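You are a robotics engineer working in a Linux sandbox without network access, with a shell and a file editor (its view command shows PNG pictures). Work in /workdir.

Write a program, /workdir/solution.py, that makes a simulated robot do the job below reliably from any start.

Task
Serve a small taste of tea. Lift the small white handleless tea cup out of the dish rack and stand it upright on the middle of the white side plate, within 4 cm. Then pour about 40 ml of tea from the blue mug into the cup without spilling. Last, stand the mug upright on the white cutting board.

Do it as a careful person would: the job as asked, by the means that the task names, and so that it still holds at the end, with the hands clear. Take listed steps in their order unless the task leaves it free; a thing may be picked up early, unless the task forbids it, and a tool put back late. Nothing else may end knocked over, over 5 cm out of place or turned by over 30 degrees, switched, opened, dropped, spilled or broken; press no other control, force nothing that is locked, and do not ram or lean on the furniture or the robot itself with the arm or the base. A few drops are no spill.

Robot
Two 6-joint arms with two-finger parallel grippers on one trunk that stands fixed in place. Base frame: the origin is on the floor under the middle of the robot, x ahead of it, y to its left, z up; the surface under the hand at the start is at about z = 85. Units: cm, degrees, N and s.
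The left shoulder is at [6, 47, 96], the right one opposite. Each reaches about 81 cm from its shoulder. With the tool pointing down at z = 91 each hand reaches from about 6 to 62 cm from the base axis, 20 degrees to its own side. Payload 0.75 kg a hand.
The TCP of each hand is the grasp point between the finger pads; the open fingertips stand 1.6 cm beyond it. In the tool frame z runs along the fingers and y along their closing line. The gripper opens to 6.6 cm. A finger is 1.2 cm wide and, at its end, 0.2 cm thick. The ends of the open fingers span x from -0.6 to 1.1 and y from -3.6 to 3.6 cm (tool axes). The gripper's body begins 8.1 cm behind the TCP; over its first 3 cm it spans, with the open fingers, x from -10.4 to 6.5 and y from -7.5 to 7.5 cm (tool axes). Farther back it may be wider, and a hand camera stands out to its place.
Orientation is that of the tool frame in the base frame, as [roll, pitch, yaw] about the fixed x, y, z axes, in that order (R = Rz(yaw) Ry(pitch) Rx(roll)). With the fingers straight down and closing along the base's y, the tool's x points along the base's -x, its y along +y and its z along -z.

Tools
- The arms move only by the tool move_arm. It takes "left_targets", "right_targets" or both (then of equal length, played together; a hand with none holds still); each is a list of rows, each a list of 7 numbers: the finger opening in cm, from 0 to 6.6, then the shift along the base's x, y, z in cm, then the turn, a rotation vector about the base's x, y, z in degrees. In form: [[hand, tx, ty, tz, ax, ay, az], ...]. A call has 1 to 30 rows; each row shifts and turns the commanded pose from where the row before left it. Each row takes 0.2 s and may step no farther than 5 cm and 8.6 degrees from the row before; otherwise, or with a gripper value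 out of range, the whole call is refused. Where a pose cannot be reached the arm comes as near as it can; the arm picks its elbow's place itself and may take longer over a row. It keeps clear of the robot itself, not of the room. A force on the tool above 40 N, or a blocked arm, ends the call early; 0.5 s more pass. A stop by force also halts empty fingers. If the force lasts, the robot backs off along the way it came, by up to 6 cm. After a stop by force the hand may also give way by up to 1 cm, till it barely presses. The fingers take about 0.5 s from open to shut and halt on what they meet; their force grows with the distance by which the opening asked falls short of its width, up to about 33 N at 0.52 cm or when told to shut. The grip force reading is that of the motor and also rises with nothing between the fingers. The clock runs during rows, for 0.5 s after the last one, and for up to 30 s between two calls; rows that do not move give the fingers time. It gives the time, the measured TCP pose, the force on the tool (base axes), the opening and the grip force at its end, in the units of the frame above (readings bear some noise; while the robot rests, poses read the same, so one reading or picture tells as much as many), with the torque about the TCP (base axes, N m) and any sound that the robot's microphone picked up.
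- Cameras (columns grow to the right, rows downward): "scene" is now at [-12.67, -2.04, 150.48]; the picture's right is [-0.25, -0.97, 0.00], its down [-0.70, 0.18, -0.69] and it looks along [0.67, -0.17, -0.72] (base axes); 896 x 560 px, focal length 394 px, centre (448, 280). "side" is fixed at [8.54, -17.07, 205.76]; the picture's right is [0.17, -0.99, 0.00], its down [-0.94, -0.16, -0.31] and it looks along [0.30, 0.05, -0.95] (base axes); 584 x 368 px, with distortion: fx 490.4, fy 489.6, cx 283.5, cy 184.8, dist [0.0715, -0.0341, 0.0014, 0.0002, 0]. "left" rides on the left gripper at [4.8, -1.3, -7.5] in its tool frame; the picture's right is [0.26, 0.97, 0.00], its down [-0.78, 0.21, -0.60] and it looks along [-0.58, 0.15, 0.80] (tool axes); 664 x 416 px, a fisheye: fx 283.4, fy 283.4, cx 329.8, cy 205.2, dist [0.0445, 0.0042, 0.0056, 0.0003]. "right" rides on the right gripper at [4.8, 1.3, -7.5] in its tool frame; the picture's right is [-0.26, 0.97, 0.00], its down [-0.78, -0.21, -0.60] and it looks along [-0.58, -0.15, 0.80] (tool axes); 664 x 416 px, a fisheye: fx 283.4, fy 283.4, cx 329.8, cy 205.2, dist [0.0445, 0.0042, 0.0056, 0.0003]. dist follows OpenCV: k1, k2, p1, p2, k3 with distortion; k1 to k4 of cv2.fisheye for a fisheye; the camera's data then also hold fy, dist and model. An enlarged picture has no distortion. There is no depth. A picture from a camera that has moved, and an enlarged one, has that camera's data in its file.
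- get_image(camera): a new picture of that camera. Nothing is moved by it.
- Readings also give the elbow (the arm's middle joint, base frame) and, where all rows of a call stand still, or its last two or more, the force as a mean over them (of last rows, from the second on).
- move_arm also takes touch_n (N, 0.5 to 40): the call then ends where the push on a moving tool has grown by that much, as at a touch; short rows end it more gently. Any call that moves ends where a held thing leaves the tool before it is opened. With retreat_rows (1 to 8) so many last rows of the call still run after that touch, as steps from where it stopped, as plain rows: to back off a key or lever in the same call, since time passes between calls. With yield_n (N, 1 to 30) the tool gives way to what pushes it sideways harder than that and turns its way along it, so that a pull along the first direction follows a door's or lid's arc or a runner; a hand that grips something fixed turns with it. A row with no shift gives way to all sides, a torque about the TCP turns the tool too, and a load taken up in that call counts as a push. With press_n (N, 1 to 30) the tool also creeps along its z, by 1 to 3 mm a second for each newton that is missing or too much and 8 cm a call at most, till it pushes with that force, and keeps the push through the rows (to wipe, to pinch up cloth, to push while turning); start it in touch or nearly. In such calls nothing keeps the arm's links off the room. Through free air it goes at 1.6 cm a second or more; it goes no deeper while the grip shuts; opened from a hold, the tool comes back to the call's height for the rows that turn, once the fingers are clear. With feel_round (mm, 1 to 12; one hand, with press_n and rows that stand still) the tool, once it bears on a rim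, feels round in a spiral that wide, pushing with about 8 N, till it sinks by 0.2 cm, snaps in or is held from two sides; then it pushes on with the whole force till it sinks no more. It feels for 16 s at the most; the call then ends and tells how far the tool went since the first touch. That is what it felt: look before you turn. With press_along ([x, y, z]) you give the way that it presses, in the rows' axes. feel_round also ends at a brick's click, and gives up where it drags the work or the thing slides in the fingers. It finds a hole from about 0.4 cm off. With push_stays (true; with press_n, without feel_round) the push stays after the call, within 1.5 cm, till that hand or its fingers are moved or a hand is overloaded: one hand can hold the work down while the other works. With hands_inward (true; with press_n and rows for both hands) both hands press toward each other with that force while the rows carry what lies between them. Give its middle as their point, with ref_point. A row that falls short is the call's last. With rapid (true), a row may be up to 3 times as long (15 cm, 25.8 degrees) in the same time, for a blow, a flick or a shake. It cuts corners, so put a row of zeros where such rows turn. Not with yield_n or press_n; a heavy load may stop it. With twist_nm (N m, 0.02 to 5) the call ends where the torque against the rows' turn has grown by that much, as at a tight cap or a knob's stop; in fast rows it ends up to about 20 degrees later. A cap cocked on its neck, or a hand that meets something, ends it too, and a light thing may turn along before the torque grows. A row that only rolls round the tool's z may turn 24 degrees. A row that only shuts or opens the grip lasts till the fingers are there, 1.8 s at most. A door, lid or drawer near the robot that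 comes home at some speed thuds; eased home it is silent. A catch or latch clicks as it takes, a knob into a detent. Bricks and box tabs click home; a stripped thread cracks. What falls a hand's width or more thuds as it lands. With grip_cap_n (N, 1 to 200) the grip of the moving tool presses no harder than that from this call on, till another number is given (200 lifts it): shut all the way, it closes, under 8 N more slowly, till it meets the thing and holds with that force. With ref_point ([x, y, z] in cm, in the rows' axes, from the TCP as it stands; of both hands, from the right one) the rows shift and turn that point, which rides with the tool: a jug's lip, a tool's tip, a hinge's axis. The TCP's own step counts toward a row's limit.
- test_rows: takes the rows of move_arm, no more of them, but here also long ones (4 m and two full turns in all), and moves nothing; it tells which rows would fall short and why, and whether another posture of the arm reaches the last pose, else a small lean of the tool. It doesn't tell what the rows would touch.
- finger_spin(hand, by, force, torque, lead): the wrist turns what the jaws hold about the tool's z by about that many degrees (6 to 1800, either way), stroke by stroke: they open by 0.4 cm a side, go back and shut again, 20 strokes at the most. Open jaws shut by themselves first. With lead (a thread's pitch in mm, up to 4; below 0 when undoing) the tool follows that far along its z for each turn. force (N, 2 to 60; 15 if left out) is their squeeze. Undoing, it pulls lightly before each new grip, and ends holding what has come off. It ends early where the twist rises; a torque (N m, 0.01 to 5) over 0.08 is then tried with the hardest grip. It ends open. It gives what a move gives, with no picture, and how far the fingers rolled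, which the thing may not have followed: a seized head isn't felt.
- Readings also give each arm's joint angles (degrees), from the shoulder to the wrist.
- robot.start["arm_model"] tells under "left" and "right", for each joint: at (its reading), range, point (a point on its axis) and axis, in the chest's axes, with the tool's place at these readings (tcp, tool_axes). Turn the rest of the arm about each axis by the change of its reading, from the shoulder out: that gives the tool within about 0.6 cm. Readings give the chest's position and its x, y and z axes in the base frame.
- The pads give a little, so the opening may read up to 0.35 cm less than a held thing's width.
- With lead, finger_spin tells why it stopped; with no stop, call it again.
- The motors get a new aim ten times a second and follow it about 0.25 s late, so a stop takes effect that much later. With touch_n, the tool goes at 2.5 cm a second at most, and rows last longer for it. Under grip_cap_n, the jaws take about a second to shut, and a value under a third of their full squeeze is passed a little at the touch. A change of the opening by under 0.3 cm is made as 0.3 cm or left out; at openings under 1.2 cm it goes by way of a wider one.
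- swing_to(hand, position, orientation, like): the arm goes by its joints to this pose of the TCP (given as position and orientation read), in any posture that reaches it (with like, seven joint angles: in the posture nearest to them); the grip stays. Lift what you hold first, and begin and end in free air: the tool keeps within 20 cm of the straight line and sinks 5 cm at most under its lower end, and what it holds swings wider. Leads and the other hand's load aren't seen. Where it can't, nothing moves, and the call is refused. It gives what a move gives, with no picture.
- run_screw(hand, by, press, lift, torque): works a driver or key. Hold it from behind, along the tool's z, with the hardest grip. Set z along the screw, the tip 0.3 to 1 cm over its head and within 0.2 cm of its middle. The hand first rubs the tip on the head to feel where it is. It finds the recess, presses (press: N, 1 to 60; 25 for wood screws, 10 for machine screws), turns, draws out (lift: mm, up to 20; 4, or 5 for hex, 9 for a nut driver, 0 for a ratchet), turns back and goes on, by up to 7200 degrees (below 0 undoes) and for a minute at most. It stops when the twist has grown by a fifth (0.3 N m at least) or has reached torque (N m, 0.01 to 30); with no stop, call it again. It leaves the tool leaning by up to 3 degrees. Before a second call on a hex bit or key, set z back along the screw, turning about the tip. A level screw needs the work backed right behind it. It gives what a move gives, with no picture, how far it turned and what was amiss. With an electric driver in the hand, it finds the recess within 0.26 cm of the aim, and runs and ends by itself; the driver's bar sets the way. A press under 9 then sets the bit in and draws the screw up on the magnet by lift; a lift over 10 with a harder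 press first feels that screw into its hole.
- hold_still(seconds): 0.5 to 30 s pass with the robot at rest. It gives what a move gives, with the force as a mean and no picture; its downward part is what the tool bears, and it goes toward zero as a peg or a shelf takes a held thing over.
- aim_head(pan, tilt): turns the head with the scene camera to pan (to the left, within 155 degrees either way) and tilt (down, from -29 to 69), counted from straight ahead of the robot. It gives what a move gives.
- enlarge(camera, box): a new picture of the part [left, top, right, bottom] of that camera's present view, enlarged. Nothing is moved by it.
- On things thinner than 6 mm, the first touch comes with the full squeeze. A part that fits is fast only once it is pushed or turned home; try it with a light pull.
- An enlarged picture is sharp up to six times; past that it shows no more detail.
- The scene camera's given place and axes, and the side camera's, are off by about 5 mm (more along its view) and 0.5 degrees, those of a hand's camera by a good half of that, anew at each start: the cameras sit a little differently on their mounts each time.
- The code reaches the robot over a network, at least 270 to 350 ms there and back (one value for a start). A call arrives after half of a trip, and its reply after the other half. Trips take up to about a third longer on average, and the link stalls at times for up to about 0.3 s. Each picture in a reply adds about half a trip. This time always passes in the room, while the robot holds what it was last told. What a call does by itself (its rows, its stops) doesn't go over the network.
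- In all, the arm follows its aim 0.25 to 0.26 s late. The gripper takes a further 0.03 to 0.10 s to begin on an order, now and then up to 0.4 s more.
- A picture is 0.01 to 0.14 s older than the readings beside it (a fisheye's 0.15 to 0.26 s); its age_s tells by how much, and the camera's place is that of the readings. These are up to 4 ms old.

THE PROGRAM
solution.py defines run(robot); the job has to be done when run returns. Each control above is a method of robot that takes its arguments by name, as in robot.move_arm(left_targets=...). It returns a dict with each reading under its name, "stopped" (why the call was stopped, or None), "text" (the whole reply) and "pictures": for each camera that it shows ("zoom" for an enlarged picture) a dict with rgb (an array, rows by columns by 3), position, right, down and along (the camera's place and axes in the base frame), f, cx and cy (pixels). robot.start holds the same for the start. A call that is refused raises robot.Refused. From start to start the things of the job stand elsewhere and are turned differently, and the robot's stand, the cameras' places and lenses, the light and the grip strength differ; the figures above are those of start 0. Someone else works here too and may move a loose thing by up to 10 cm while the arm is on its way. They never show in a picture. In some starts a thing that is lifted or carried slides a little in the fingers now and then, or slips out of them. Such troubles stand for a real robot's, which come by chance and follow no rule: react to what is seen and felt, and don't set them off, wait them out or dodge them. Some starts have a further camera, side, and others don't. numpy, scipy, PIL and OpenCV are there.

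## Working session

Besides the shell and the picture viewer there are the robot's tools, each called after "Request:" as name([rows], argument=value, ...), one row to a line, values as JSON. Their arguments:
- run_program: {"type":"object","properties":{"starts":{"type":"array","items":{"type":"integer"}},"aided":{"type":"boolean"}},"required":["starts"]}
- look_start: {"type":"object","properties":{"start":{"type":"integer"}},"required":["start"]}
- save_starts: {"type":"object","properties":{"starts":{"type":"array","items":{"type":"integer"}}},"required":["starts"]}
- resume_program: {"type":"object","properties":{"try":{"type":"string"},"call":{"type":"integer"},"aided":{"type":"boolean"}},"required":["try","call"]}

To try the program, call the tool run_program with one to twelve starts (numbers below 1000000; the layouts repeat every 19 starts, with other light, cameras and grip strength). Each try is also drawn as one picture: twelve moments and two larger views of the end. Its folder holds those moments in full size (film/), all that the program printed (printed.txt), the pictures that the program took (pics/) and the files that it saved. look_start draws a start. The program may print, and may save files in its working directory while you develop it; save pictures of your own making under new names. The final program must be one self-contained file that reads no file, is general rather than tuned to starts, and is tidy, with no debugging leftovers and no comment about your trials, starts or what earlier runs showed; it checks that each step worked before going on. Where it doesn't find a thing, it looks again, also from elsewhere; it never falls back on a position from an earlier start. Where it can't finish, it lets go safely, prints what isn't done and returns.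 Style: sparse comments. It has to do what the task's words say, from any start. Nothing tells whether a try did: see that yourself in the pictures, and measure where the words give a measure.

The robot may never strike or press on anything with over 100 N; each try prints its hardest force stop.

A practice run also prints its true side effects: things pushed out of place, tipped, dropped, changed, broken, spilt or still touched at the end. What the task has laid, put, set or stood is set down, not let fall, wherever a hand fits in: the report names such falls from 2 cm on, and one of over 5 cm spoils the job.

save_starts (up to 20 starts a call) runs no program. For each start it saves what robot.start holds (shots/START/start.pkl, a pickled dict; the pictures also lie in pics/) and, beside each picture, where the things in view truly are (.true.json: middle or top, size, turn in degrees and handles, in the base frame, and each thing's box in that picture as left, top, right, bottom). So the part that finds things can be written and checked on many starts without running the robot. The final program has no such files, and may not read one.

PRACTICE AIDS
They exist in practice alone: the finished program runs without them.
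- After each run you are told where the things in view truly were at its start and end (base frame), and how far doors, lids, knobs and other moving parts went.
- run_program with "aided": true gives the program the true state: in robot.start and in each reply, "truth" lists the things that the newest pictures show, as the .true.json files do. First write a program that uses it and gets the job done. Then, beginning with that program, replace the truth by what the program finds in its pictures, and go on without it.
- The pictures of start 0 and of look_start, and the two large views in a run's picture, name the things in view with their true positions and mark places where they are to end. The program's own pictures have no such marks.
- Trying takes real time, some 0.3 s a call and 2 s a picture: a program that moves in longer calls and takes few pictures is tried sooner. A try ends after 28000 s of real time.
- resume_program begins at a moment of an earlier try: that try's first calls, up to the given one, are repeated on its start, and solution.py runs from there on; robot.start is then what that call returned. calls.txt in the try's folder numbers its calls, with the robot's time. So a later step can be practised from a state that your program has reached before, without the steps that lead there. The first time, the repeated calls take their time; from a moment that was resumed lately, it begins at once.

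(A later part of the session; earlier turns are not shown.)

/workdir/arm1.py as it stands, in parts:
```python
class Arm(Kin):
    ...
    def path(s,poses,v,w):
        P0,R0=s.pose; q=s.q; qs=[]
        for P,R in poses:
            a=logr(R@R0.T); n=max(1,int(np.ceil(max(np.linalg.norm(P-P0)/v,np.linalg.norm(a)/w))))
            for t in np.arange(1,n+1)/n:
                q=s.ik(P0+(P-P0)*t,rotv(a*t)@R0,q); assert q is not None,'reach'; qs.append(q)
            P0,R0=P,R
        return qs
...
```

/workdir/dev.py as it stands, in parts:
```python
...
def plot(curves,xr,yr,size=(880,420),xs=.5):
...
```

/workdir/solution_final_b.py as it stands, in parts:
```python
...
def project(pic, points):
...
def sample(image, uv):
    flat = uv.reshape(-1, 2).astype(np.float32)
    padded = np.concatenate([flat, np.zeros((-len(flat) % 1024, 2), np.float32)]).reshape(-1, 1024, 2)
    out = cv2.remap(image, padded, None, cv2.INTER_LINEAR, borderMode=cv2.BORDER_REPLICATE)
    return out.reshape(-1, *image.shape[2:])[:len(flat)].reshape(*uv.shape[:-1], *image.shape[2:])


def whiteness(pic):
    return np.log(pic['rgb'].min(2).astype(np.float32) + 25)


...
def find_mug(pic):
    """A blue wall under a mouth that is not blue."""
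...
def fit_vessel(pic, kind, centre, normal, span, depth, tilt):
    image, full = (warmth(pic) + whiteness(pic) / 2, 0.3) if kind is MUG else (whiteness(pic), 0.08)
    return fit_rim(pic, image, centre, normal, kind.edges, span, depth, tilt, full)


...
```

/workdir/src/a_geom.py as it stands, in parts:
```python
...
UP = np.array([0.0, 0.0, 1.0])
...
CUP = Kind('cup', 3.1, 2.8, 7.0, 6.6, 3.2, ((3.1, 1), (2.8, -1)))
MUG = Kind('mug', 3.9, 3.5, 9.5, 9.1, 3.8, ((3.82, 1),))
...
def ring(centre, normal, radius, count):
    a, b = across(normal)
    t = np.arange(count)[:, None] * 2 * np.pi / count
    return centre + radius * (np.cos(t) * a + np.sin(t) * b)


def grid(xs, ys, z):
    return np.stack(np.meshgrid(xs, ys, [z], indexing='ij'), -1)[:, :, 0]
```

View /tmp/m.png

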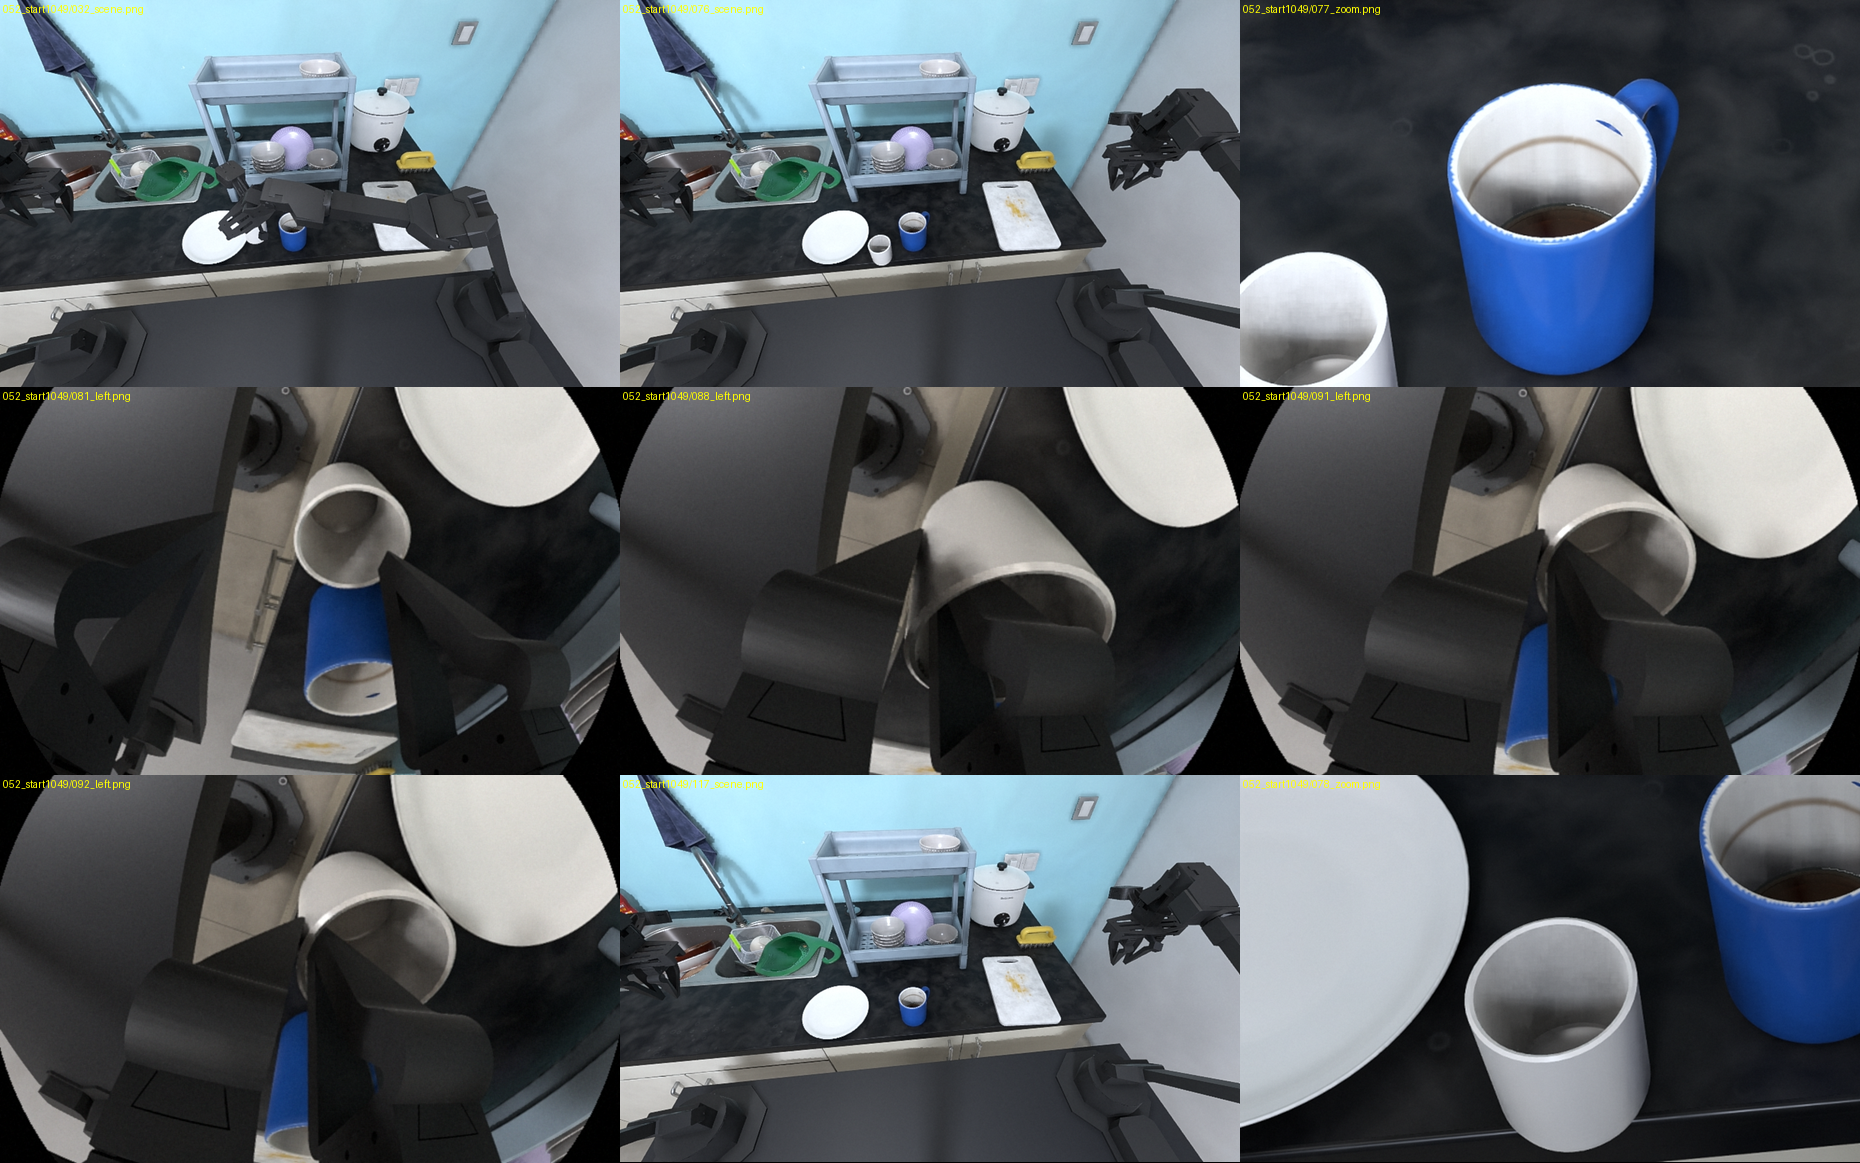

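```bash
cd /workdir; cat src/a_geom.py; cat build.py; cat t_rack.py; cat lg.sh
```

```text
"""Serve a taste of tea: cup from the rack onto the plate, 40 ml from the mug, mug onto the board."""
from contextlib import suppress
from dataclasses import dataclass, replace

import cv2
import numpy as np
from scipy.optimize import brentq, least_squares
from scipy.spatial.transform import Rotation

norm = np.linalg.norm
UP = np.array([0.0, 0.0, 1.0])

COUNTER, COUNTER_FRONT = 85.0, 24.5
SERVING = 40.0
LIFT = 3.5
THINGS = 'plate', 'board', 'rack', 'mug', 'cup'
PLATE_RADIUS, PLATE_WELL, PLATE_RIM = 10.0, 0.6, 2.0
BOARD_HALF, BOARD_THICK = np.array([15.0, 9.5]), 1.1
RACK_HALF, RACK_DEPTH, RACK_SHELF, RACK_RAIL, RACK_TIER = 21.3, 22.0, 4.7, 11.3, 35.0


class Setback(Exception):
    """A step did not work; look again and retry."""


class Overload(Setback):
    """A move was stopped by force."""


@dataclass(frozen=True)
class Kind:
    name: str
    radius: float
    inner: float
    height: float
    depth: float
    pinch: float  # how far below the rim an upright hand grips the wall
    edges: tuple  # circles of the rim as (radius, +1 if it is darker outside, else -1)


CUP = Kind('cup', 3.1, 2.8, 7.0, 6.6, 3.2, ((3.1, 1), (2.8, -1)))
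MUG = Kind('mug', 3.9, 3.5, 9.5, 9.1, 3.8, ((3.82, 1),))
HANDLE = np.array([[4.6, 0, -2.0], [6.0, 0, -2.0], [7.0, 0, -3.2], [7.2, 0, -4.6], [6.7, 0, -6.1],
                   [5.7, 0, -7.1], [4.5, 0, -7.4]])


@dataclass
class Place:
    """Where a thing is; for a vessel, the middle of its rim and the way its handle points."""
    at: np.ndarray
    yaw: float = 0.0


# ---------------------------------------------------------------- geometry

def unit(v):
    return np.asarray(v, float) / norm(v)


def level(v):
    return unit(np.asarray(v) * [1, 1, 0])


def wrap(angle):
    return (angle + 180) % 360 - 180


def heading(angle):
    a = np.radians(angle)
    return np.stack([np.cos(a), np.sin(a), 0 * a], -1)


def bearing(v):
    return np.degrees(np.arctan2(v[1], v[0]))


def apart(a, b):
    return norm((np.asarray(a) - b)[..., :2], axis=-1)


def rot_y(angle):
    c, s = np.cos(np.radians(angle)), np.sin(np.radians(angle))
    return np.array([[c, 0, s], [0, 1, 0], [-s, 0, c]])


def rot_z(angle):
    c, s = np.cos(np.radians(angle)), np.sin(np.radians(angle))
    return np.array([[c, -s, 0], [s, c, 0], [0, 0, 1]])


def rotation(vector):
    return cv2.Rodrigues(np.radians(np.asarray(vector, float)))[0]


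def rotvec(matrix):
    return Rotation.from_matrix(matrix).as_rotvec(degrees=True)


def angle_between(a, b):
    return np.degrees(np.arctan2(norm(np.cross(a, b)), a @ b))


def align(a, b):
    """The least rotation that takes direction a to direction b."""
    axis = np.cross(a, b)
    return rotation(axis / (norm(axis) + 1e-12) * angle_between(a, b))


def across(n):
    a = unit(np.cross(n, [0.13, 0.99, 0.05] if abs(n[1]) < 0.9 else UP))
    return a, np.cross(n, a)


def ring(centre, normal, radius, count):
    a, b = across(normal)
    t = np.arange(count)[:, None] * 2 * np.pi / count
    return centre + radius * (np.cos(t) * a + np.sin(t) * b)


def grid(xs, ys, z):
    return np.stack(np.meshgrid(xs, ys, [z], indexing='ij'), -1)[:, :, 0]

import sys,glob
src=''.join(open(f).read() for f in sorted(glob.glob('/workdir/src/[a-e]_*.py')))
if len(sys.argv)>1 and sys.argv[1]=='final':
    src=''.join(l for l in src.splitlines(True) if not l.rstrip().endswith('#D'))
else:
    src+='''
np.set_printoptions(precision=2,suppress=True,linewidth=200)
def log(*a):
    with open('log.txt','a') as f: print(*a,file=f)
Kind.__repr__=lambda s:s.name
Grip.__repr__=lambda s:f'{s.kind.name}({s.out},{s.flip},{s.lean:.0f},{s.depth:.1f})'
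Place.__repr__=lambda s:f'{s.at}@{s.yaw:.0f}'
def truth(job,tag):
    if job.robot.start.get('truth'):
        T=job.robot.get_image(camera='scene')['truth']
        log('   TRUE',tag,[(t['name'][-4:],t['centre'],t['yaw'],t['tilt'],t['foot_top_z'][0]) for t in T if t['name'] in('small tea cup','mug')])
'''
    if len(sys.argv)>1: src+=open(sys.argv[1]).read()
open('/workdir/solution.py','w').write(src)

def run(robot):
    job=Job(robot)
    for i in range(3):
        try:
            for arm in job.arms:
                if arm.holds: job.let_go(arm)
            job.survey()
            if not job.world.in_rack(job.world['cup'].at): break
            job.advance(); truth(job,'stood'); break
        except Setback as s: print('Setback',s)
#!/bin/bash
# compact view of a try's log
grep -E "DOSE|SETBACK|STOP|held|touched|STEP| gap [0-9.]+ \[|TRUE${2:+|$2}" runs/$1/log.txt | sed -E "s/ +/ /g; s/\[ /[/g; s/held \[([^]]*)\] \[([^ ]+ [^ ]+) [^]]*\] \[([^]]*)\] ([0-9.]+) depth/held \1 |\2| q \3 g \4 d/; s/[(),']//g; s/STEP the //" | cut -c1-150
```

```bash
cd /workdir; cat src/b_vis.py; ls shots | tr '\n' ' '
```

```text
# ---------------------------------------------------------------- pictures

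def project(pic, points):
    d = np.asarray(points, float) - pic['position']
    x, y, z = (d @ np.asarray(pic[axis]) for axis in ('right', 'down', 'along'))
    if pic.get('model') == 'fisheye':
        r = np.hypot(x, y) + 1e-9
        t = np.arctan2(r, z)
        scale = t * np.polyval([*pic['dist'][::-1], 1], t * t) / r
    else:
        scale = 1 / z
    return np.stack([pic['cx'] + pic['f'] * x * scale, pic['cy'] + pic.get('fy', pic['f']) * y * scale], -1)


def sample(image, uv):
    flat = uv.reshape(-1, 2).astype(np.float32)
    padded = np.concatenate([flat, np.zeros((-len(flat) % 1024, 2), np.float32)]).reshape(-1, 1024, 2)
    out = cv2.remap(image, padded, None, cv2.INTER_LINEAR, borderMode=cv2.BORDER_REPLICATE)
    return out.reshape(-1, *image.shape[2:])[:len(flat)].reshape(*uv.shape[:-1], *image.shape[2:])


def whiteness(pic):
    return np.log(pic['rgb'].min(2).astype(np.float32) + 25)


def warmth(pic):
    rgb = pic['rgb'].astype(np.float32) + 25
    return np.log(rgb[..., 0] / rgb[..., 2])


def blueness(pic):
    r, g, b = np.moveaxis(pic['rgb'].astype(np.float32) + 12, 2, 0)
    return np.clip((np.log(b / r) - 0.45) / 0.3, 0, 1) * np.clip(np.log(b / g) / 0.2, 0, 1)


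def slopes(image, sigma):
    """Gradient, scaled so that a step gives its own height."""
    smooth = cv2.GaussianBlur(image, (0, 0), sigma)
    return np.dstack([cv2.Sobel(smooth, cv2.CV_32F, *order) for order in ((1, 0), (0, 1))]) * sigma * 2.5 / 8


def edge_parts(slope, normal):
    """The fall in brightness along the normal, and the slope across it."""
    gx, gy, nx, ny = slope[..., 0], slope[..., 1], normal[..., 0], normal[..., 1]
    return -(gx * nx + gy * ny), np.abs(gx * ny - gy * nx)


def edge_score(slope, normal, full):
    fall, cross = edge_parts(slope, normal)
    return np.clip((fall - 1.5 * cross) / full, 0, 1)


def search_outline(pic, centre, span, shapes, step, blur, full):
    """Slide level outlines (points, normals) about centre; gives the best score, place and shape index."""
    pad = int(max(np.abs(points).max() for points, _ in shapes) / step) + 2
    nx, ny = (int(s / step) for s in span)
    plane = centre + grid(np.arange(-nx - pad, nx + pad + 1) * step, np.arange(-ny - pad, ny + pad + 1) * step, 0)
    slope = slopes(sample(whiteness(pic), project(pic, plane)), blur / step)[..., ::-1]
    found = []
    for index, (points, normals) in enumerate(shapes):
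        total = 0
        for (i, j), normal in zip(np.round(points[:, :2] / step).astype(int) + pad, normals.astype(np.float32)):
            total = total + edge_score(slope[i:i + 2 * nx + 1, j:j + 2 * ny + 1], normal, full)
        i, j = np.unravel_index(total.argmax(), total.shape)
        found.append((total[i, j] / len(points), plane[i + pad, j + pad], index))
    return max(found, key=lambda f: f[0])


def circles(edges):
    out = heading(np.arange(0, 360, 9.0))
    return np.vstack([r * out for r, _ in edges]), np.vstack([sign * out for _, sign in edges])


def find_plate(pic):
    score, at, _ = search_outline(pic, np.array([42, 0, COUNTER + PLATE_RIM]), (18, 50),
                                  [circles([(PLATE_RADIUS, 1)])], 0.25, 0.4, 0.5)
    return score, Place(at)


def find_board(pic):
    along = np.linspace(-0.8, 0.8, 9)
    points = [[s, t, 0] for s in (-1, 1) for t in along[::2]] + [[t, s, 0] for s in (-1, 1) for t in along]
    points, normals = np.array(points) * [*BOARD_HALF, 0], np.trunc(points)
    yaws = np.arange(0, 180, 5.0)
    shapes = [(points @ rot_z(yaw).T, normals @ rot_z(yaw).T) for yaw in yaws]
    score, at, index = search_outline(pic, np.array([42, -10, COUNTER + BOARD_THICK]), (18, 55),
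                                      shapes, 0.5, 0.6, 0.8)
    return score, Place(at, yaws[index])


def find_rack(pic):
    """The rack's front: two pale legs and a rail over the dark counter. Gives the middle between its feet."""
    leg = RACK_HALF - 1.3
    legs = [[0, s * leg, z] for s in (-1, 1) for z in (0.8, 2.5, 4.5)]
    rail = [[0, y, z] for y in np.linspace(-16, 16, 3) for z in (8.6, 10.2)]
    beside = [[0, s * leg + d, z] for s in (-1, 1) for d in (-2.8, 2.8) for z in (0.8, 2.5)]
    under = [[0, y, 6.6] for y in np.linspace(-16, 16, 5)] + [[0, s * leg, -1.2] for s in (-1, 1)]
    bright = cv2.GaussianBlur(whiteness(pic), (0, 0), 1.5)
    places = grid(np.arange(42, 62, 0.25), np.arange(-20, 20, 0.25), COUNTER).reshape(-1, 3)
    pale, dark = (sample(bright, project(pic, places[:, None] + part)) for part in (legs + rail, beside + under))
    usual = np.median(pale, 1, keepdims=True)
    score = np.minimum(pale, usual).mean(1) - np.minimum(dark, usual).mean(1)
    return score.max(), Place(places[score.argmax()])


def find_mug(pic):
    """A blue wall under a mouth that is not blue."""
    places = grid(np.arange(25, 58, 0.5), np.arange(-62, 45, 0.5), COUNTER + MUG.height).reshape(-1, 3)
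    facing = np.degrees(np.arctan2(*(pic['position'] - places)[:, 1::-1].T))
    side = places[:, None] + 3.7 * heading(facing[:, None] + np.linspace(-70, 70, 5))
    wall = np.concatenate([side - UP * drop for drop in (1.2, 4.5, 8)], 1)
    mouth = places[:, None] + 3.2 * heading(np.arange(0, 360, 45.0))
    blue = cv2.GaussianBlur(blueness(pic), (0, 0), 1.5)
    score = sample(blue, project(pic, wall)).mean(1) - sample(blue, project(pic, mouth)).mean(1)
    return score.max(), Place(places[score.argmax()])


def find_handle(pic, rim):
    """The yaw at which a handle best explains the blue outside the mug's body."""
    body = np.zeros(pic['rgb'].shape[:2], np.uint8)
    ends = np.vstack([ring(rim - UP * drop, UP, MUG.radius + 0.15, 48) for drop in (0, MUG.height)])
    cv2.fillConvexPoly(body, cv2.convexHull(project(pic, ends).astype(np.int32)), 1)
    gain = (blueness(pic) - 0.4) * (1 - body)
    width = int(1.1 * pic['f'] / norm(rim - pic['position']))

    def score(yaw):
        line = project(pic, rim + HANDLE @ rot_z(yaw).T).astype(np.int32)
        return gain[cv2.polylines(np.zeros_like(body), [line], False, 1, width) > 0].sum()
    return max(np.arange(-180, 180, 4.0), key=score)


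def outline(pic, centre, normal, radius, count):
    uv = project(pic, ring(centre, normal, radius, count))
    tangent = np.roll(uv, -1, 0) - np.roll(uv, 1, 0)
    out = np.c_[tangent[:, 1], -tangent[:, 0]]
    out /= norm(out, axis=1, keepdims=True) + 1e-9
    return uv, out * np.sign(np.sum(out * (uv - uv.mean(0))))


def fit_rim(pic, image, centre, normal, edges, span, depth, tilt, full=0.08):
    """Fit a rim's circles; span, depth and tilt say how far it may be off across the view, along it and in angle.

    Gives its centre, its normal and the share of it that lies on edges, leaving out overexposed parts.
    """
    view, distance = unit(centre - pic['position']), norm(centre - pic['position'])
    sideways = np.array(across(view))
    pixels = (project(pic, centre + 0.1 * sideways) - project(pic, centre)) * 10
    per_cm = norm(pixels[0])

    steps = np.arange(-span, span + 1e-6, 0.12)
    shifts = grid(steps, steps, 0).reshape(-1, 3)[:, :2]
    shifts = shifts[norm(shifts, axis=1) <= span]
    slope = slopes(image, max(1.0, 0.09 * per_cm))
    layers = int(depth / distance / 0.03)
    starts = []
    for farther in np.arange(-layers, layers + 1) * 0.03:
        middle, score = centre + view * distance * farther, 0
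        for radius, sign in edges:
            uv, out = outline(pic, middle, normal, radius, 48)
            score = score + edge_score(sample(slope, uv + (shifts @ pixels)[:, None]), sign * out, full).mean(1)
        starts.append((score.max(), middle + shifts[score.argmax()] @ sideways * (1 + farther)))
    x = np.r_[max(starts, key=lambda s: s[0])[1], 0, 0]

    leans = np.array(across(normal))

    def pose(x):
        return x[:3], unit(normal + np.radians(x[3:]) @ leans)

    def misses(x):
        return np.concatenate([((project(pic, ring(*pose(x), r, 120)) - uv) * out).sum(1) for r, uv, out in marks])

    def residuals(x):
        e = misses(x) / max(0.7, 0.2 * reach * per_cm)
        return np.r_[np.sqrt(weights * np.log1p(e * e)) * np.sign(e), 2 * x[3:] / tilt,
                     2 * (x[:3] - centre) @ view / depth]

    slope = slopes(image, max(1.0, 0.035 * per_cm))
    for reach in (0.3, 0.2, 0.12, 0.08):
        s = np.linspace(-1, 1, 25) * max(2.0, reach * per_cm)
        marks, weights = [], np.zeros(0)
        for radius, sign in edges:
            uv, out = outline(pic, *pose(x), radius, 120)
            fall, cross = edge_parts(sample(slope, uv[:, None] + s[:, None] * out[:, None]), sign * out[:, None])
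            inner = fall[:, 1:-1]
            peak = (inner >= fall[:, 2:]) & (inner >= fall[:, :-2]) & (inner > 1.5 * cross[:, 1:-1])
            merit = peak * np.minimum(inner / full, 2) * np.exp(-0.7 * (s[1:-1] / s[-1]) ** 2)
            k = merit.argmax(1) + 1
            lo, mid, hi = (fall[np.arange(120), k + d] for d in (-1, 0, 1))
            offset = s[k] + (s[1] - s[0]) * np.clip(0.5 * (lo - hi) / np.minimum(lo - 2 * mid + hi, -1e-9), -0.5, 0.5)
            inside = ((uv > 2) & (uv < np.array(image.shape[::-1]) - 3)).all(1)
            marks.append((radius, uv + offset[:, None] * out, out))
            weights = np.r_[weights, np.minimum(merit.max(1), 1) * (merit.max(1) > 0.25) * inside]
        x = least_squares(residuals, x, method='lm', max_nfev=60).x
    matched = (weights > 0) & (np.abs(misses(x)) < max(1.0, 0.04 * per_cm))
    darkest = cv2.erode(pic['rgb'].min(2), np.ones((5, 5), np.uint8))
    burnt_out = sample(darkest, np.vstack([uv for _, uv, _ in marks])) > 245
    return *pose(x), float(matched.mean() / max(1 - burnt_out.mean(), 0.5))


def fit_vessel(pic, kind, centre, normal, span, depth, tilt):
    image, full = (warmth(pic) + whiteness(pic) / 2, 0.3) if kind is MUG else (whiteness(pic), 0.08)
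    return fit_rim(pic, image, centre, normal, kind.edges, span, depth, tilt, full)


def fit_standing(pic, kind, guess, span):
    """Fit a standing vessel in a hand's picture, in which it may seem both shifted and leaning."""
    fits = [fit_vessel(pic, kind, guess, UP, span, 2, 5)]
    if fits[0][2] < 0.6:
        ways = heading(np.arange(0, 360, 90))
        fits += [fit_vessel(pic, kind, guess + 0.55 * span * shift, unit(UP + 0.12 * lean), 0.65 * span, 2.5, 5)
                 for shift in ways for lean in ways]
    return max(fits, key=lambda fit: fit[2])


def read_tea(pic, kind, rim):
    """Millilitres in a standing vessel from where its far wall turns brown, and whether that line is in sight.

    Without the line it gives the most that could lie hidden.
    """
    step, eye = 0.03, pic['position']
    depths = np.arange(1.0, kind.depth, step)
    wall = rim + kind.inner * heading(bearing(rim - eye) + np.linspace(-25, 25, 41)) - depths[:, None, None] * UP
    through = eye + (wall - eye) * (rim[2] - eye[2]) / (wall[..., 2:] - eye[2])
    uv = project(pic, wall)
    visible = (apart(through, rim) < kind.inner - 0.12) & (sample(blueness(pic), uv) < 0.05)
    colours, rows = sample(pic['rgb'].astype(np.float32), uv), np.flatnonzero(visible.sum(1) >= 8)
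    if not len(rows):
        raise Setback(f'no view into the {kind.name}')
    medians = np.log([np.median(colours[i, visible[i]], 0) + 5 for i in rows])
    red, _, blue = (np.interp(np.arange(rows[-1] + 1), rows, channel) for channel in medians.T)

    def shifted(profile, cm):
        return profile[np.clip(np.arange(len(profile)) + round(cm / step), 0, len(profile) - 1)]
    brown = red - blue
    above = np.median([shifted(brown, -cm) for cm in np.arange(0.25, 0.9, 0.06)], 0)
    below = np.mean([shifted(brown, cm) for cm in np.arange(0.09, 0.25, step)], 0)
    bare = np.maximum(above, np.median(brown[:len(brown) * 2 // 3]))
    darker = shifted(blue, -0.4) - shifted(blue, -0.05)
    tea = (brown - bare > 0.1) & (below - bare > 0.15) & (darker > 0.19)
    tea &= depths[:len(tea)] > kind.depth - 5  # the mug has a stain ring higher up
    depth = depths[tea.argmax()] - 0.1 if tea.any() else depths[len(brown) - 1] - 0.3
    return np.pi * kind.inner ** 2 * (kind.depth - depth), bool(tea.any())


# ---------------------------------------------------------------- pouring

READY_TILT, SWING_ROWS, HOLD_ROWS = 60.0, 7, 2


def lip_height(tilt):
    """Above the middle of the cup's rim, so that the mug's wall clears that rim."""
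    return 1.5 + CUP.radius / np.tan(np.radians(tilt))


def dose_tilts(start, peak, per_row=1):
    """One brisk tip and return: a slow trickle would cling to the mug's wall."""
    u = np.arange(1, SWING_ROWS * per_row + 1) / (SWING_ROWS * per_row)
    rise = u - np.sin(2 * np.pi * u) / (2 * np.pi)
    return start + (peak - start) * np.r_[rise, np.ones(HOLD_ROWS * per_row), 1 - rise]


def dose_volume(tea, peak):
    """Millilitres that one dose takes from a mug with this much tea, as flow over a weir."""
    r, heads, left = MUG.inner, np.linspace(0, 2.5, 26), tea
    stations = (np.arange(24) + 0.5) * MUG.depth / 24
    for tilt in np.radians(79 + 1.2 * (dose_tilts(READY_TILT, peak, 4) - 79)):
        wet = np.clip((heads[:, None] + stations * np.cos(tilt)) / np.sin(tilt), 0, 2 * r)
        held = (r * r * np.arccos(1 - wet / r) - (r - wet) * np.sqrt(wet * (2 * r - wet))).mean(1) * MUG.depth
        left -= 0.05 * 104 * np.interp(left, held, heads) ** 2.25
    return tea - left


def dose_peak(tea, amount):
    most = 90.0
    if dose_volume(tea, most) <= amount:
        return most
    if dose_volume(tea, READY_TILT) >= amount:
        return READY_TILT
    return brentq(lambda peak: dose_volume(tea, peak) - amount, READY_TILT, most, xtol=0.02)

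0 1 10 11 12 13 14 15 16 17 18 19 2 200 201 202 203 204 205 206 207 208 209 210 211 212 213 214 215 216 217 218 219 220 221 222 223 224 225 226 227 228 229 230 231 232 233 234 235 236 237 238 239 240 241 242 243 244 245 246 247 248 249 250 251 252 253 254 255 256 257 258 259 260 261 262 263 264 265 266 267 268 269 270 271 272 273 274 275 276 277 278 279 280 281 282 283 284 285 286 287 288 289 290 291 292 293 294 295 296 297 298 299 3 4 5 6 7 8 9 
```

```bash
cd /workdir; cp solution.py /tmp/sol_b.py; cmp solution.py solution_final_b.py; cat dbg1033.py | head -20; cat > edge1.py <<'E'
import sys,json,numpy as np,cv2
sys.path.insert(0,'/workdir')
import solution_final_b as S
from PIL import Image
def load(png):
    j=json.load(open(png[:-4]+'.json')); 
    return j
print(load('runs/052_start1049/pics/078_zoom.png'))
E
python3 edge1.py; cat shots/4/pics/*scene.true.json | head -c 3000
```

```text
import json,glob,sys,numpy as np,cv2
from PIL import Image
from solution import *
np.set_printoptions(precision=2,suppress=True,linewidth=200)
def load(f):
    d=json.load(open(f.replace('.png','.json'))); d['rgb']=np.array(Image.open(f).convert('RGB'))
    for k in('position','right','down','along'): d[k]=np.array(d[k],float)
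    return d
if __name__=='__main__':
    R='runs/046_start1033/pics/'
    z=load(R+'008_zoom.png')
    g=np.array([58,-2.8,96.7])
    rim,n,q=fit_vessel(z,CUP,g,UP,2.5,.3,1); eye=z['position']; at=eye+(rim-eye)*(96.7-eye[2])/(rim[2]-eye[2]); print(rim,at,q)
    for i,f in enumerate(sorted(glob.glob(R+'*_right.png'))[1:]):
        p=load(f)
        r,n,q=fit_vessel(p,CUP,at,UP,4.0,2,5)
        print(f[-13:],p['position'],r-at,n*57.3,round(q,2))
        if i<2:
            im=cv2.resize(p['rgb'],None,fx=3,fy=3,interpolation=cv2.INTER_CUBIC)
            for c,nn,col in((r,n,(0,255,0)),(at,UP,(255,0,0))):
{'position': [-12.37, -0.88, 150.66], 'right': [-0.1055, -0.9944, 0.0], 'down': [-0.7031, 0.0746, -0.7072], 'along': [0.7032, -0.0746, -0.707], 'f': 2740.6, 'cx': 1011.8, 'cy': -253.2, 'age_s': 0.11}
{"time_s": 0.0, "things": [{"name": "small tea cup", "centre": [58.0, -2.8, 93.2], "size": [6.2, 6.2, 7.0], "yaw": -90.0, "tilt": 0, "foot_top_z": [89.7, 96.7], "box": [422, 174, 452, 201]}, {"name": "side plate", "top": [35.9, 23.6, 85.6], "size": [11.7, 11.7], "yaw": 72.0}, {"name": "mug", "centre": [33.6, -1.6, 89.7], "size": [11.6, 7.8, 9.5], "yaw": -42.0, "tilt": 0, "foot_top_z": [85.0, 94.5], "handles": [[37.6, -5.2, 90.5]], "box": [406, 269, 460, 336]}, {"name": "board", "top": [40.5, -36.7, 86.1], "size": [27.6, 17.1], "yaw": -3.0}, {"name": "beaded rice bowl", "centre": [62.1, -11.3, 123.6], "size": [11.6, 11.6, 6.3], "yaw": -60.0, "tilt": 0, "foot_top_z": [120.5, 126.8], "box": [448, 0, 523, 27]}, {"name": "plastic board", "centre": [40.5, -36.7, 85.5], "size": [30.0, 19.0, 1.1], "yaw": -3.0, "tilt": 0, "foot_top_z": [85.0, 86.1], "box": [553, 223, 686, 340]}, {"name": "dish rack", "centre": [63.0, 0.8, 106.0], "size": [43.6, 22.4, 42.0], "yaw": -90.0, "tilt": 0, "foot_top_z":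 [85.0, 127.0], "box": [251, 0, 552, 251]}, {"name": "beaded rice bowl", "centre": [60.3, -12.8, 92.8], "size": [11.6, 11.6, 6.3], "yaw": -90.0, "tilt": 0, "foot_top_z": [89.7, 96.0], "box": [456, 161, 512, 199]}, {"name": "side plate", "centre": [35.9, 23.6, 86.0], "size": [20.0, 19.7, 2.0], "yaw": 72.0, "tilt": 0, "foot_top_z": [85.0, 87.0], "box": [244, 265, 355, 352]}, {"name": "cream soup bowl", "centre": [60.2, 6.5, 97.8], "size": [11.8, 11.5, 5.3], "yaw": -90.0, "tilt": 0, "foot_top_z": [95.1, 100.4], "box": [360, 147, 419, 186]}, {"name": "cream soup bowl", "centre": [60.2, 6.4, 96.4], "size": [11.8, 11.5, 5.3], "yaw": -90.0, "tilt": 0, "foot_top_z": [93.7, 99.1], "box": [361, 166, 420, 191]}]}
```

```bash
cd /workdir; cat > edge1.py <<'E'
from dbg1033 import *
R='runs/052_start1049/pics/'
ims=[]
for f in ('078_zoom.png','076_scene.png'):
    z=load(R+f)
    if 'zoom' in f:
        best=max((fit_vessel(z,CUP,np.array([x,y,92.]),UP,2.5,.3,1) for x in (26,28,30) for y in (7,9,11)),key=lambda f:f[2])
        rim=best[0]; eye=z['position']; at=eye+(rim-eye)*(92-eye[2])/(rim[2]-eye[2]); print(at,best[2])
    im=z['rgb'].copy()
    for x,zz,c in ((24.5,85,(255,0,0)),(24.5,82,(0,255,0))):
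        uv=project(z,np.array([[x,y,zz] for y in np.arange(-40,40,1.0)]))
        for p in uv: cv2.circle(im,tuple(int(v) for v in p),1,c,-1)
    for p in project(z,ring(at-UP*7,UP,3.1,40)): cv2.circle(im,tuple(int(v) for v in p),1,(255,255,0),-1)
    ims.append(im)
Image.fromarray(np.vstack([cv2.resize(i,(896,560)) for i in ims])).save('/tmp/e.png')
E
python3 edge1.py
```

```text
[27.66  9.08 92.  ] 0.9875
```

View /tmp/e.png

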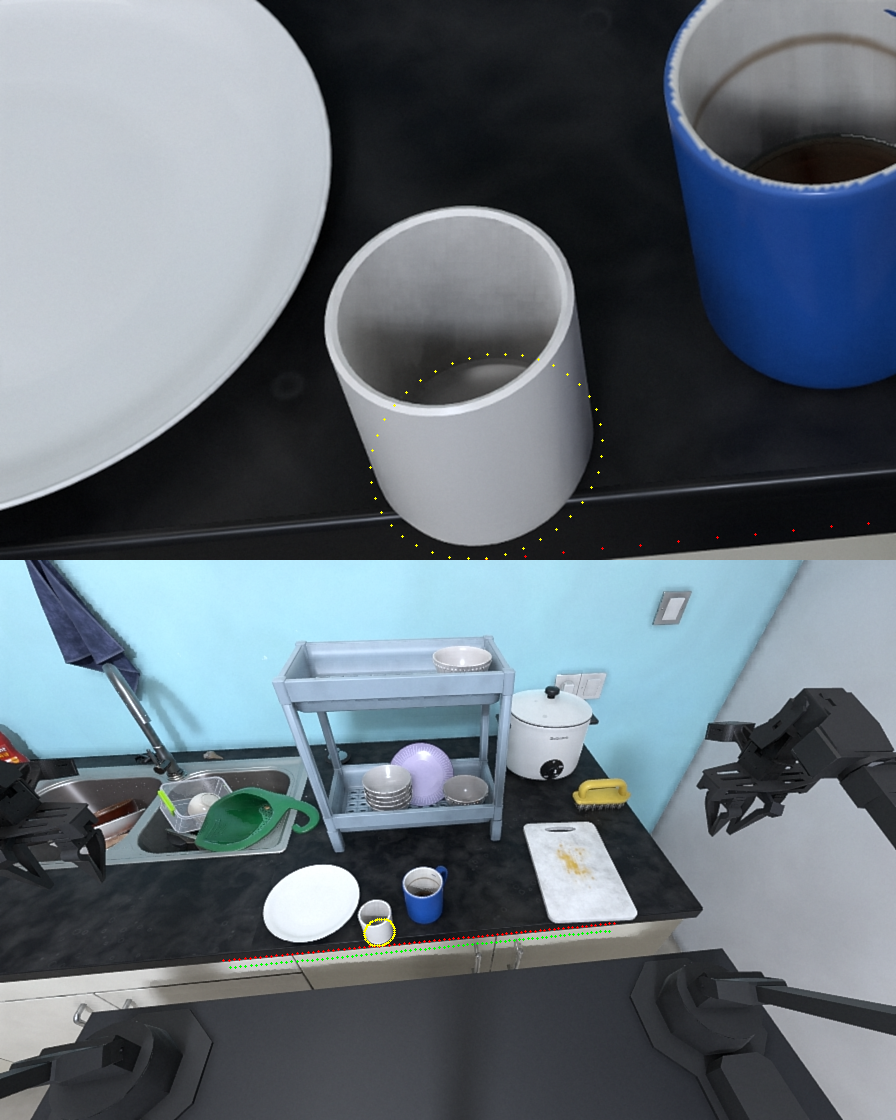

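```bash
cd /workdir; cat > edge2.py <<'E'
from dbg1033 import *
import pickle
def prof(z,ys):
    xs=np.arange(20,32,0.05)
    P=grid(xs,ys,85.0)
    g=sample(z['rgb'].astype(np.float32).mean(2),project(z,P))
    return xs,np.median(g,1)
z=load('runs/052_start1049/pics/078_zoom.png')
for ys in (np.arange(0,4,.2),np.arange(14,18,.2)):
    xs,p=prof(z,ys); m=(xs>25)&(xs<29); print('zoom',xs[m][p[m].argmax()])
import matplotlib; matplotlib.use('Agg'); import matplotlib.pyplot as plt
fig,ax=plt.subplots(5,4,figsize=(18,12))
for s in range(19):
    a=ax.flat[s]
    for t in (s,200+(s-200)%19,219+(s-219)%19,238+(s-238)%19):
        st=pickle.load(open(f'shots/{t}/start.pkl','rb')); z=st['pictures']['scene']
        xs,p=prof(z,np.arange(-10,15,.5)); a.plot(xs,np.log(p+5))
    T=json.load(open(glob.glob(f'shots/{s}/pics/*scene.true.json')[0]))['things']
    r=[t for t in T if t['name']=='dish rack'][0]
    a.set_title(f"{s} rack {r['centre']} {r['yaw']}"); a.grid()
plt.tight_layout(); plt.savefig('/tmp/e.png',dpi=90)
E
python3 edge2.py
```

```text
zoom 26.000000000000085
zoom 26.050000000000086Traceback (most recent call last):
  File "/workdir/edge2.py", line 11, in <module>
    import matplotlib; matplotlib.use('Agg'); import matplotlib.pyplot as plt
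    ^^^^^^^^^^^^^^^^^
ModuleNotFoundError: No module named 'matplotlib'
```

View /tmp/e.png

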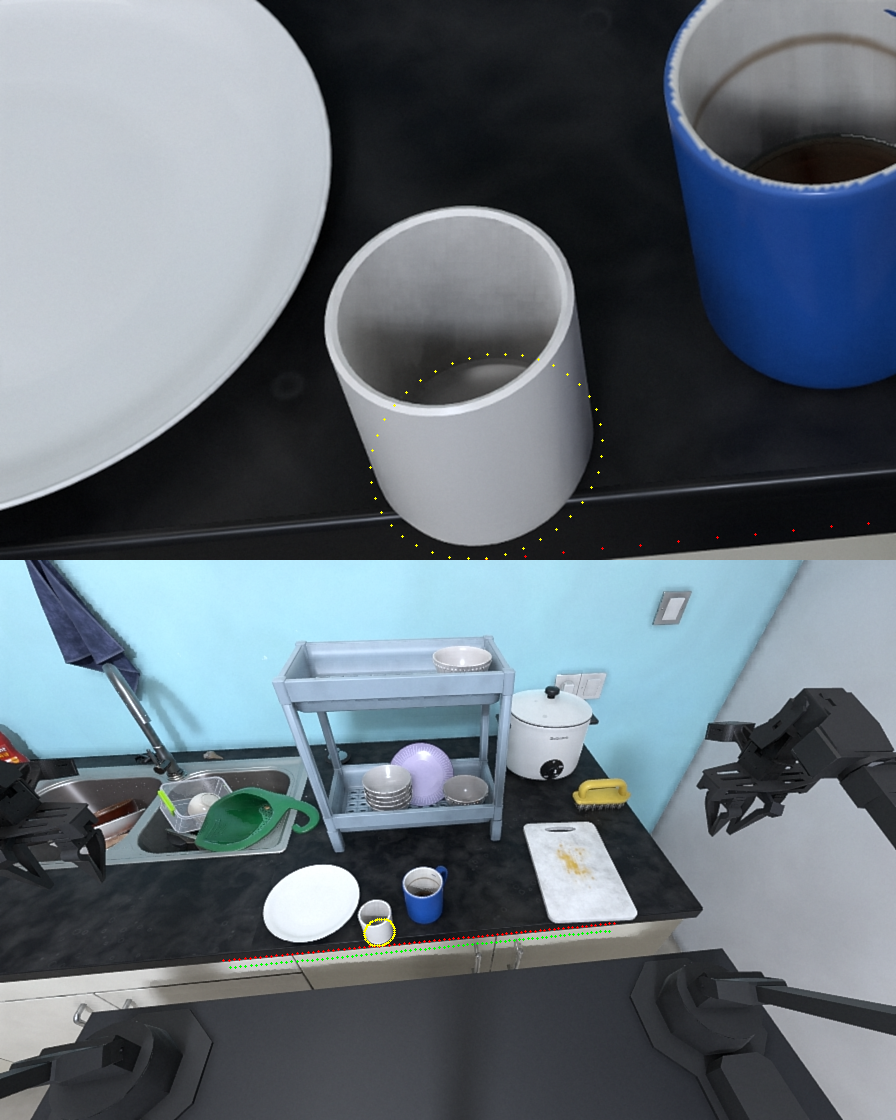

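```bash
cd /workdir; cat > edge2.py <<'E'
from dbg1033 import *
import pickle
def prof(z,ys):
    xs=np.arange(18,34,0.05)
    P=grid(xs,ys,85.0)
    g=sample(whiteness(z),project(z,P))
    return xs,np.median(g,1)
for s in range(19):
    out=[]
    for t in (s,200+(s-200)%19,219+(s-219)%19,238+(s-238)%19,257+(s-257)%19,276+(s-276)%19):
        st=pickle.load(open(f'shots/{t}/start.pkl','rb')); z=st['pictures']['scene']
        xs,p=prof(z,np.arange(-10,25,.5))
        d=p[:-10]-p[10:]; e=xs[5:-5][d.argmax()]
        T=json.load(open(glob.glob(f'shots/{t}/pics/*scene.true.json')[0]))['things']
        r=[t for t in T if t['name']=='dish rack'][0]
        m=[t for t in T if t['name']=='mug'][0]
        sc,pl=find_mug(z); rim,_,q=fit_vessel(z,MUG,pl.at,UP,1.5,1,1); eye=z['position']; at=eye+(rim-eye)*(94.5-eye[2])/(rim[2]-eye[2])
        out.append(f"{e:5.1f}/{e-(at[0]-m['centre'][0]):5.1f}")
    print(s,r['centre'][:2],r['yaw'],' '.join(out))
E
python3 edge2.py
```

```text
0 [63.0, -4.2] -90.0  24.6/ 23.1  23.8/ 23.1  24.5/ 23.2  24.2/ 23.0  25.1/ 23.1  23.9/ 23.1
1 [63.0, 0.8] -90.0  23.4/ 22.7  24.3/ 22.9  24.6/ 22.3  24.1/ 22.6  23.7/ 22.7  23.7/ 22.1
2 [63.0, -4.2] -90.0  24.3/ 24.4  24.4/ 24.6  23.6/ 24.3  23.7/ 24.1  24.4/ 24.4  23.6/ 24.6
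3 [63.0, -4.3] -90.0  24.6/ 24.7  24.5/ 24.8  24.8/ 24.4  24.1/ 24.8  24.7/ 24.2  25.0/ 24.7
4 [63.0, 0.7] -90.0  25.1/ 25.2  24.0/ 25.6  24.1/ 25.7  24.0/ 25.3  24.0/ 25.6  23.9/ 25.7
5 [63.0, 0.7] -90.0  24.1/ 25.0  24.3/ 25.5  24.1/ 25.6  25.5/ 25.5  24.2/ 25.4  23.0/ 25.6
6 [63.0, 0.8] -90.0  24.8/ 24.3  25.5/ 24.2  23.8/ 23.9  23.1/ 24.4  24.7/ 24.4  24.7/ 24.2
7 [63.0, 0.7] -90.0  25.1/ 25.4  23.9/ 26.1  24.8/ 25.9  25.4/ 25.6  23.6/ 25.8  24.3/ 25.6
8 [63.0, 0.7] -90.0  24.8/ 22.9  24.1/ 23.1  24.5/ 23.5  24.3/ 23.1  24.3/ 23.4  24.0/ 23.5
9 [63.0, 0.8] -90.0  24.3/ 22.3  24.5/ 22.7  24.5/ 23.0  23.8/ 22.4  24.4/ 22.7  24.8/ 22.5
10 [63.0, 0.8] -90.0  24.5/ 25.1  24.4/ 25.2  24.2/ 24.7  24.6/ 24.6  24.6/ 24.8  25.1/ 24.2
11 [63.0, 0.7] -90.0  23.6/ 23.0  23.6/ 23.2  25.0/ 23.0  24.8/ 22.4  25.2/ 22.7  24.5/ 22.9
12 [63.0, 0.8] -90.0  24.0/ 24.7  24.5/ 24.3  25.4/ 24.6  24.3/ 24.5  23.7/ 25.0  24.7/ 24.7
13 [63.0, 0.7] -90.0  24.6/ 22.9  24.4/ 22.8  24.1/ 22.7  23.7/ 22.9  24.2/ 22.9  23.5/ 22.8
14 [63.0, -4.3] -90.0  24.1/ 22.5  24.4/ 22.6  24.8/ 22.6  24.2/ 22.3  24.6/ 22.8  25.2/ 22.8
15 [63.0, 5.8] -90.0  24.0/ 22.9  24.7/ 22.4  24.0/ 22.6  25.2/ 22.4  24.3/ 21.9  24.7/ 21.9
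16 [63.0, 0.7] -90.0  24.6/ 22.3  23.8/ 22.3  25.5/ 22.2  24.3/ 22.5  24.4/ 22.3  23.2/ 22.6
17 [63.0, 0.7] -90.0  24.2/ 25.6  24.0/ 25.2  23.5/ 25.0  23.1/ 25.7  24.8/ 25.7  25.9/ 24.8
18 [63.0, 0.7] -90.0  25.1/ 25.3  24.4/ 25.0  25.0/ 25.2  23.9/ 24.9  23.7/ 25.2  24.0/ 25.5
```

```bash
cd /workdir; cat dry.py; ls -d runs/05[01]* runs/04[4-9]* | wc -l; grep -h -A40 "^carry" runs/051_start1021/log.txt | grep -E "^carry|examine|offset" | head -20
```

```text
import sys,pickle,json,time
import numpy as np
import solution as S
from solution import *
VERB='-v' in sys.argv
S.log=(lambda *a:print('     ',*a)) if VERB else (lambda *a:None)
def layout(i):
    s=pickle.load(open(f'shots/{i}/start.pkl','rb')); T={}
    for c in s['pictures']:
        for t in json.load(open(f'shots/{i}/pics/000_{c}.true.json'))['things']: T.setdefault(t['name'],t)
    m=np.array(T['mug']['centre'])-1.9*heading(T['mug']['yaw']); m[2]=94.5
    c=np.array(T['small tea cup']['centre']); c[2]=96.7
    W=dict(mug=Place(m,T['mug']['yaw']),cup=Place(c),plate=Place(np.r_[T['side plate']['top'][:2],87]),board=Place(np.array(T['board']['top']),T['board']['yaw']),rack=Place(np.array([51.5,c[1]+3.3,85])),eye=Place(np.array([-12.5,0,150.5])))
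    s.pop('pictures'); return s,W
class R:
    Refused=ZeroDivisionError
def setq(a,q):
    P,A=a.forward(q); a.reading=dict(a.reading); a.reading[a.side+'_joint angles']=np.insert(q*a.signs,2,0); a.reading[a.side+'_position']=P
    a.reading[a.side+'_orientation']=Rotation.from_matrix(A).as_euler('xyz',degrees=True); a.reading[a.side+'_opening']=GAP
TUP=[(0,0,1)]; GAP=float(([a[2:] for a in sys.argv if a.startswith('-g')]+[.9])[0]); ROWS=[0]; JOB=[None]; WORST=[]
def follow(a,qs):
    ROWS[0]+=len(qs); j=JOB[0]
    if len(qs)>3 and 'rack' in j.world and not(a.holds and j.world.in_rack(a.position)) and not j.world.in_rack(a.forward(qs[-1])[0]):
        WORST.append((float(round(j.planner(a).room(list(qs[1:-2]),a.opening,a.holds),1)),sys._getframe(2).f_code.co_name,sys._getframe(3).f_code.co_name,len(j.story)))
    setq(a,qs[-1])
S.truth=lambda *a:None
Arm.follow=follow; Arm.send=lambda a,rows:None; Arm.trace=lambda a,p:None
def lower(a,pose): a.go([pose],1,1,limit=58)
Arm.lower=lower
class J(Job):
    def survey(s):
        for a in s.arms: s.park(a)
        s.world.update(s.W); s.W={}; s.in_mug=s.in_mug or 70
    def seek(s,*a): return []
    def locate_cup(s): s.in_cup=40; return True
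    def sight(s,arm,kind,t): return shifted_by(s.world[kind.name],arm.offset),TUP[0]
    def check_held(s,*a): return True
    def measure_lip(s,arm): return UP*lip_height(60),60
    def stand(s,arm,g):
        grip=arm.holds; s.story.append(f'{arm.side[0]}:{grip.kind.name}({grip.out},{grip.flip}{",L%d"%grip.lean if grip.lean else ""})->{g.at[0]:.0f},{g.at[1]:.0f}@{wrap(g.yaw):.0f}'); Job.stand(s,arm,g)
args=[a for a in sys.argv[1:] if a[0]!='-']
jit=[a for a in sys.argv if a.startswith('-j')]
rng=np.random.default_rng(int(jit[0][2:]) if jit else 0)
for i in map(int,args) if args else range(19):
    R.start,W=layout(i); j=J(R); j.W=W; j.story=[]; JOB[0]=j; ROWS[0]=0; WORST.clear(); t=time.time()
    if jit:
        e=rng.uniform(-1,1,3)*[1.5,1,0]
        for k in W: W[k].at=W[k].at+e
        TUP[0]=tuple(unit(UP+np.radians(rng.uniform(-3,9))*heading(-48)+np.radians(rng.uniform(-3,3))*heading(42)))
        for a in j.arms: a.offset=-e+rng.uniform(-1,1,3)*[.8,.8,.8]
    mv=[a[2:] for a in sys.argv if a.startswith('-m')]
    def nudge(name):
        w=j.world; kind={'mug':MUG,'cup':CUP}.get(name)
        for _ in range(200):
            at=w[name].at+heading(rng.uniform(0,360))*rng.uniform(5,10); yaw=w[name].yaw+rng.uniform(-20,20)
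            if kind: ok=at[0]>COUNTER_FRONT+kind.radius and w.clearance(placed(vessel_balls(kind),at,rot_z(yaw)),(name,'counter'))>.8
            else:
                b=np.c_[ring(at,UP,10,24) if name=='plate' else at+(grid(np.linspace(-15,15,9),np.linspace(-9.5,9.5,6),0).reshape(-1,3))@rot_z(yaw).T]; b=np.c_[b[:,:2],0*b[:,0]+86,0*b[:,0]]
                ok=b[:,0].min()>23 and w.clearance(b,(name,'counter'))>.3
            if ok: w[name]=Place(at,yaw); j.story.append(f'[{name}>{at[0]:.0f},{at[1]:.0f}@{yaw:.0f}]'); return
    try:
        for k in range(8):
            j.survey()
            if mv and k==(mv[0]!='plate') and (mv[0]!='cup' or j.cup_miss()>5): nudge(mv[0])
            if not j.remaining(): break
            j.advance()
    except Setback as e:
        import traceback; j.story.append(f'SETBACK {e} '+str([(f.name,f.lineno) for f in traceback.extract_tb(e.__traceback__)][2:]))
    print(i,' '.join(j.story),'rows',ROWS[0],'room',min(WORST,default=0),f'{time.time()-t:.0f}s',j.remaining() or '')
48
carry cup(132,1,27,0.6) 20.9 [29.19  0.   92.  ]@15
```

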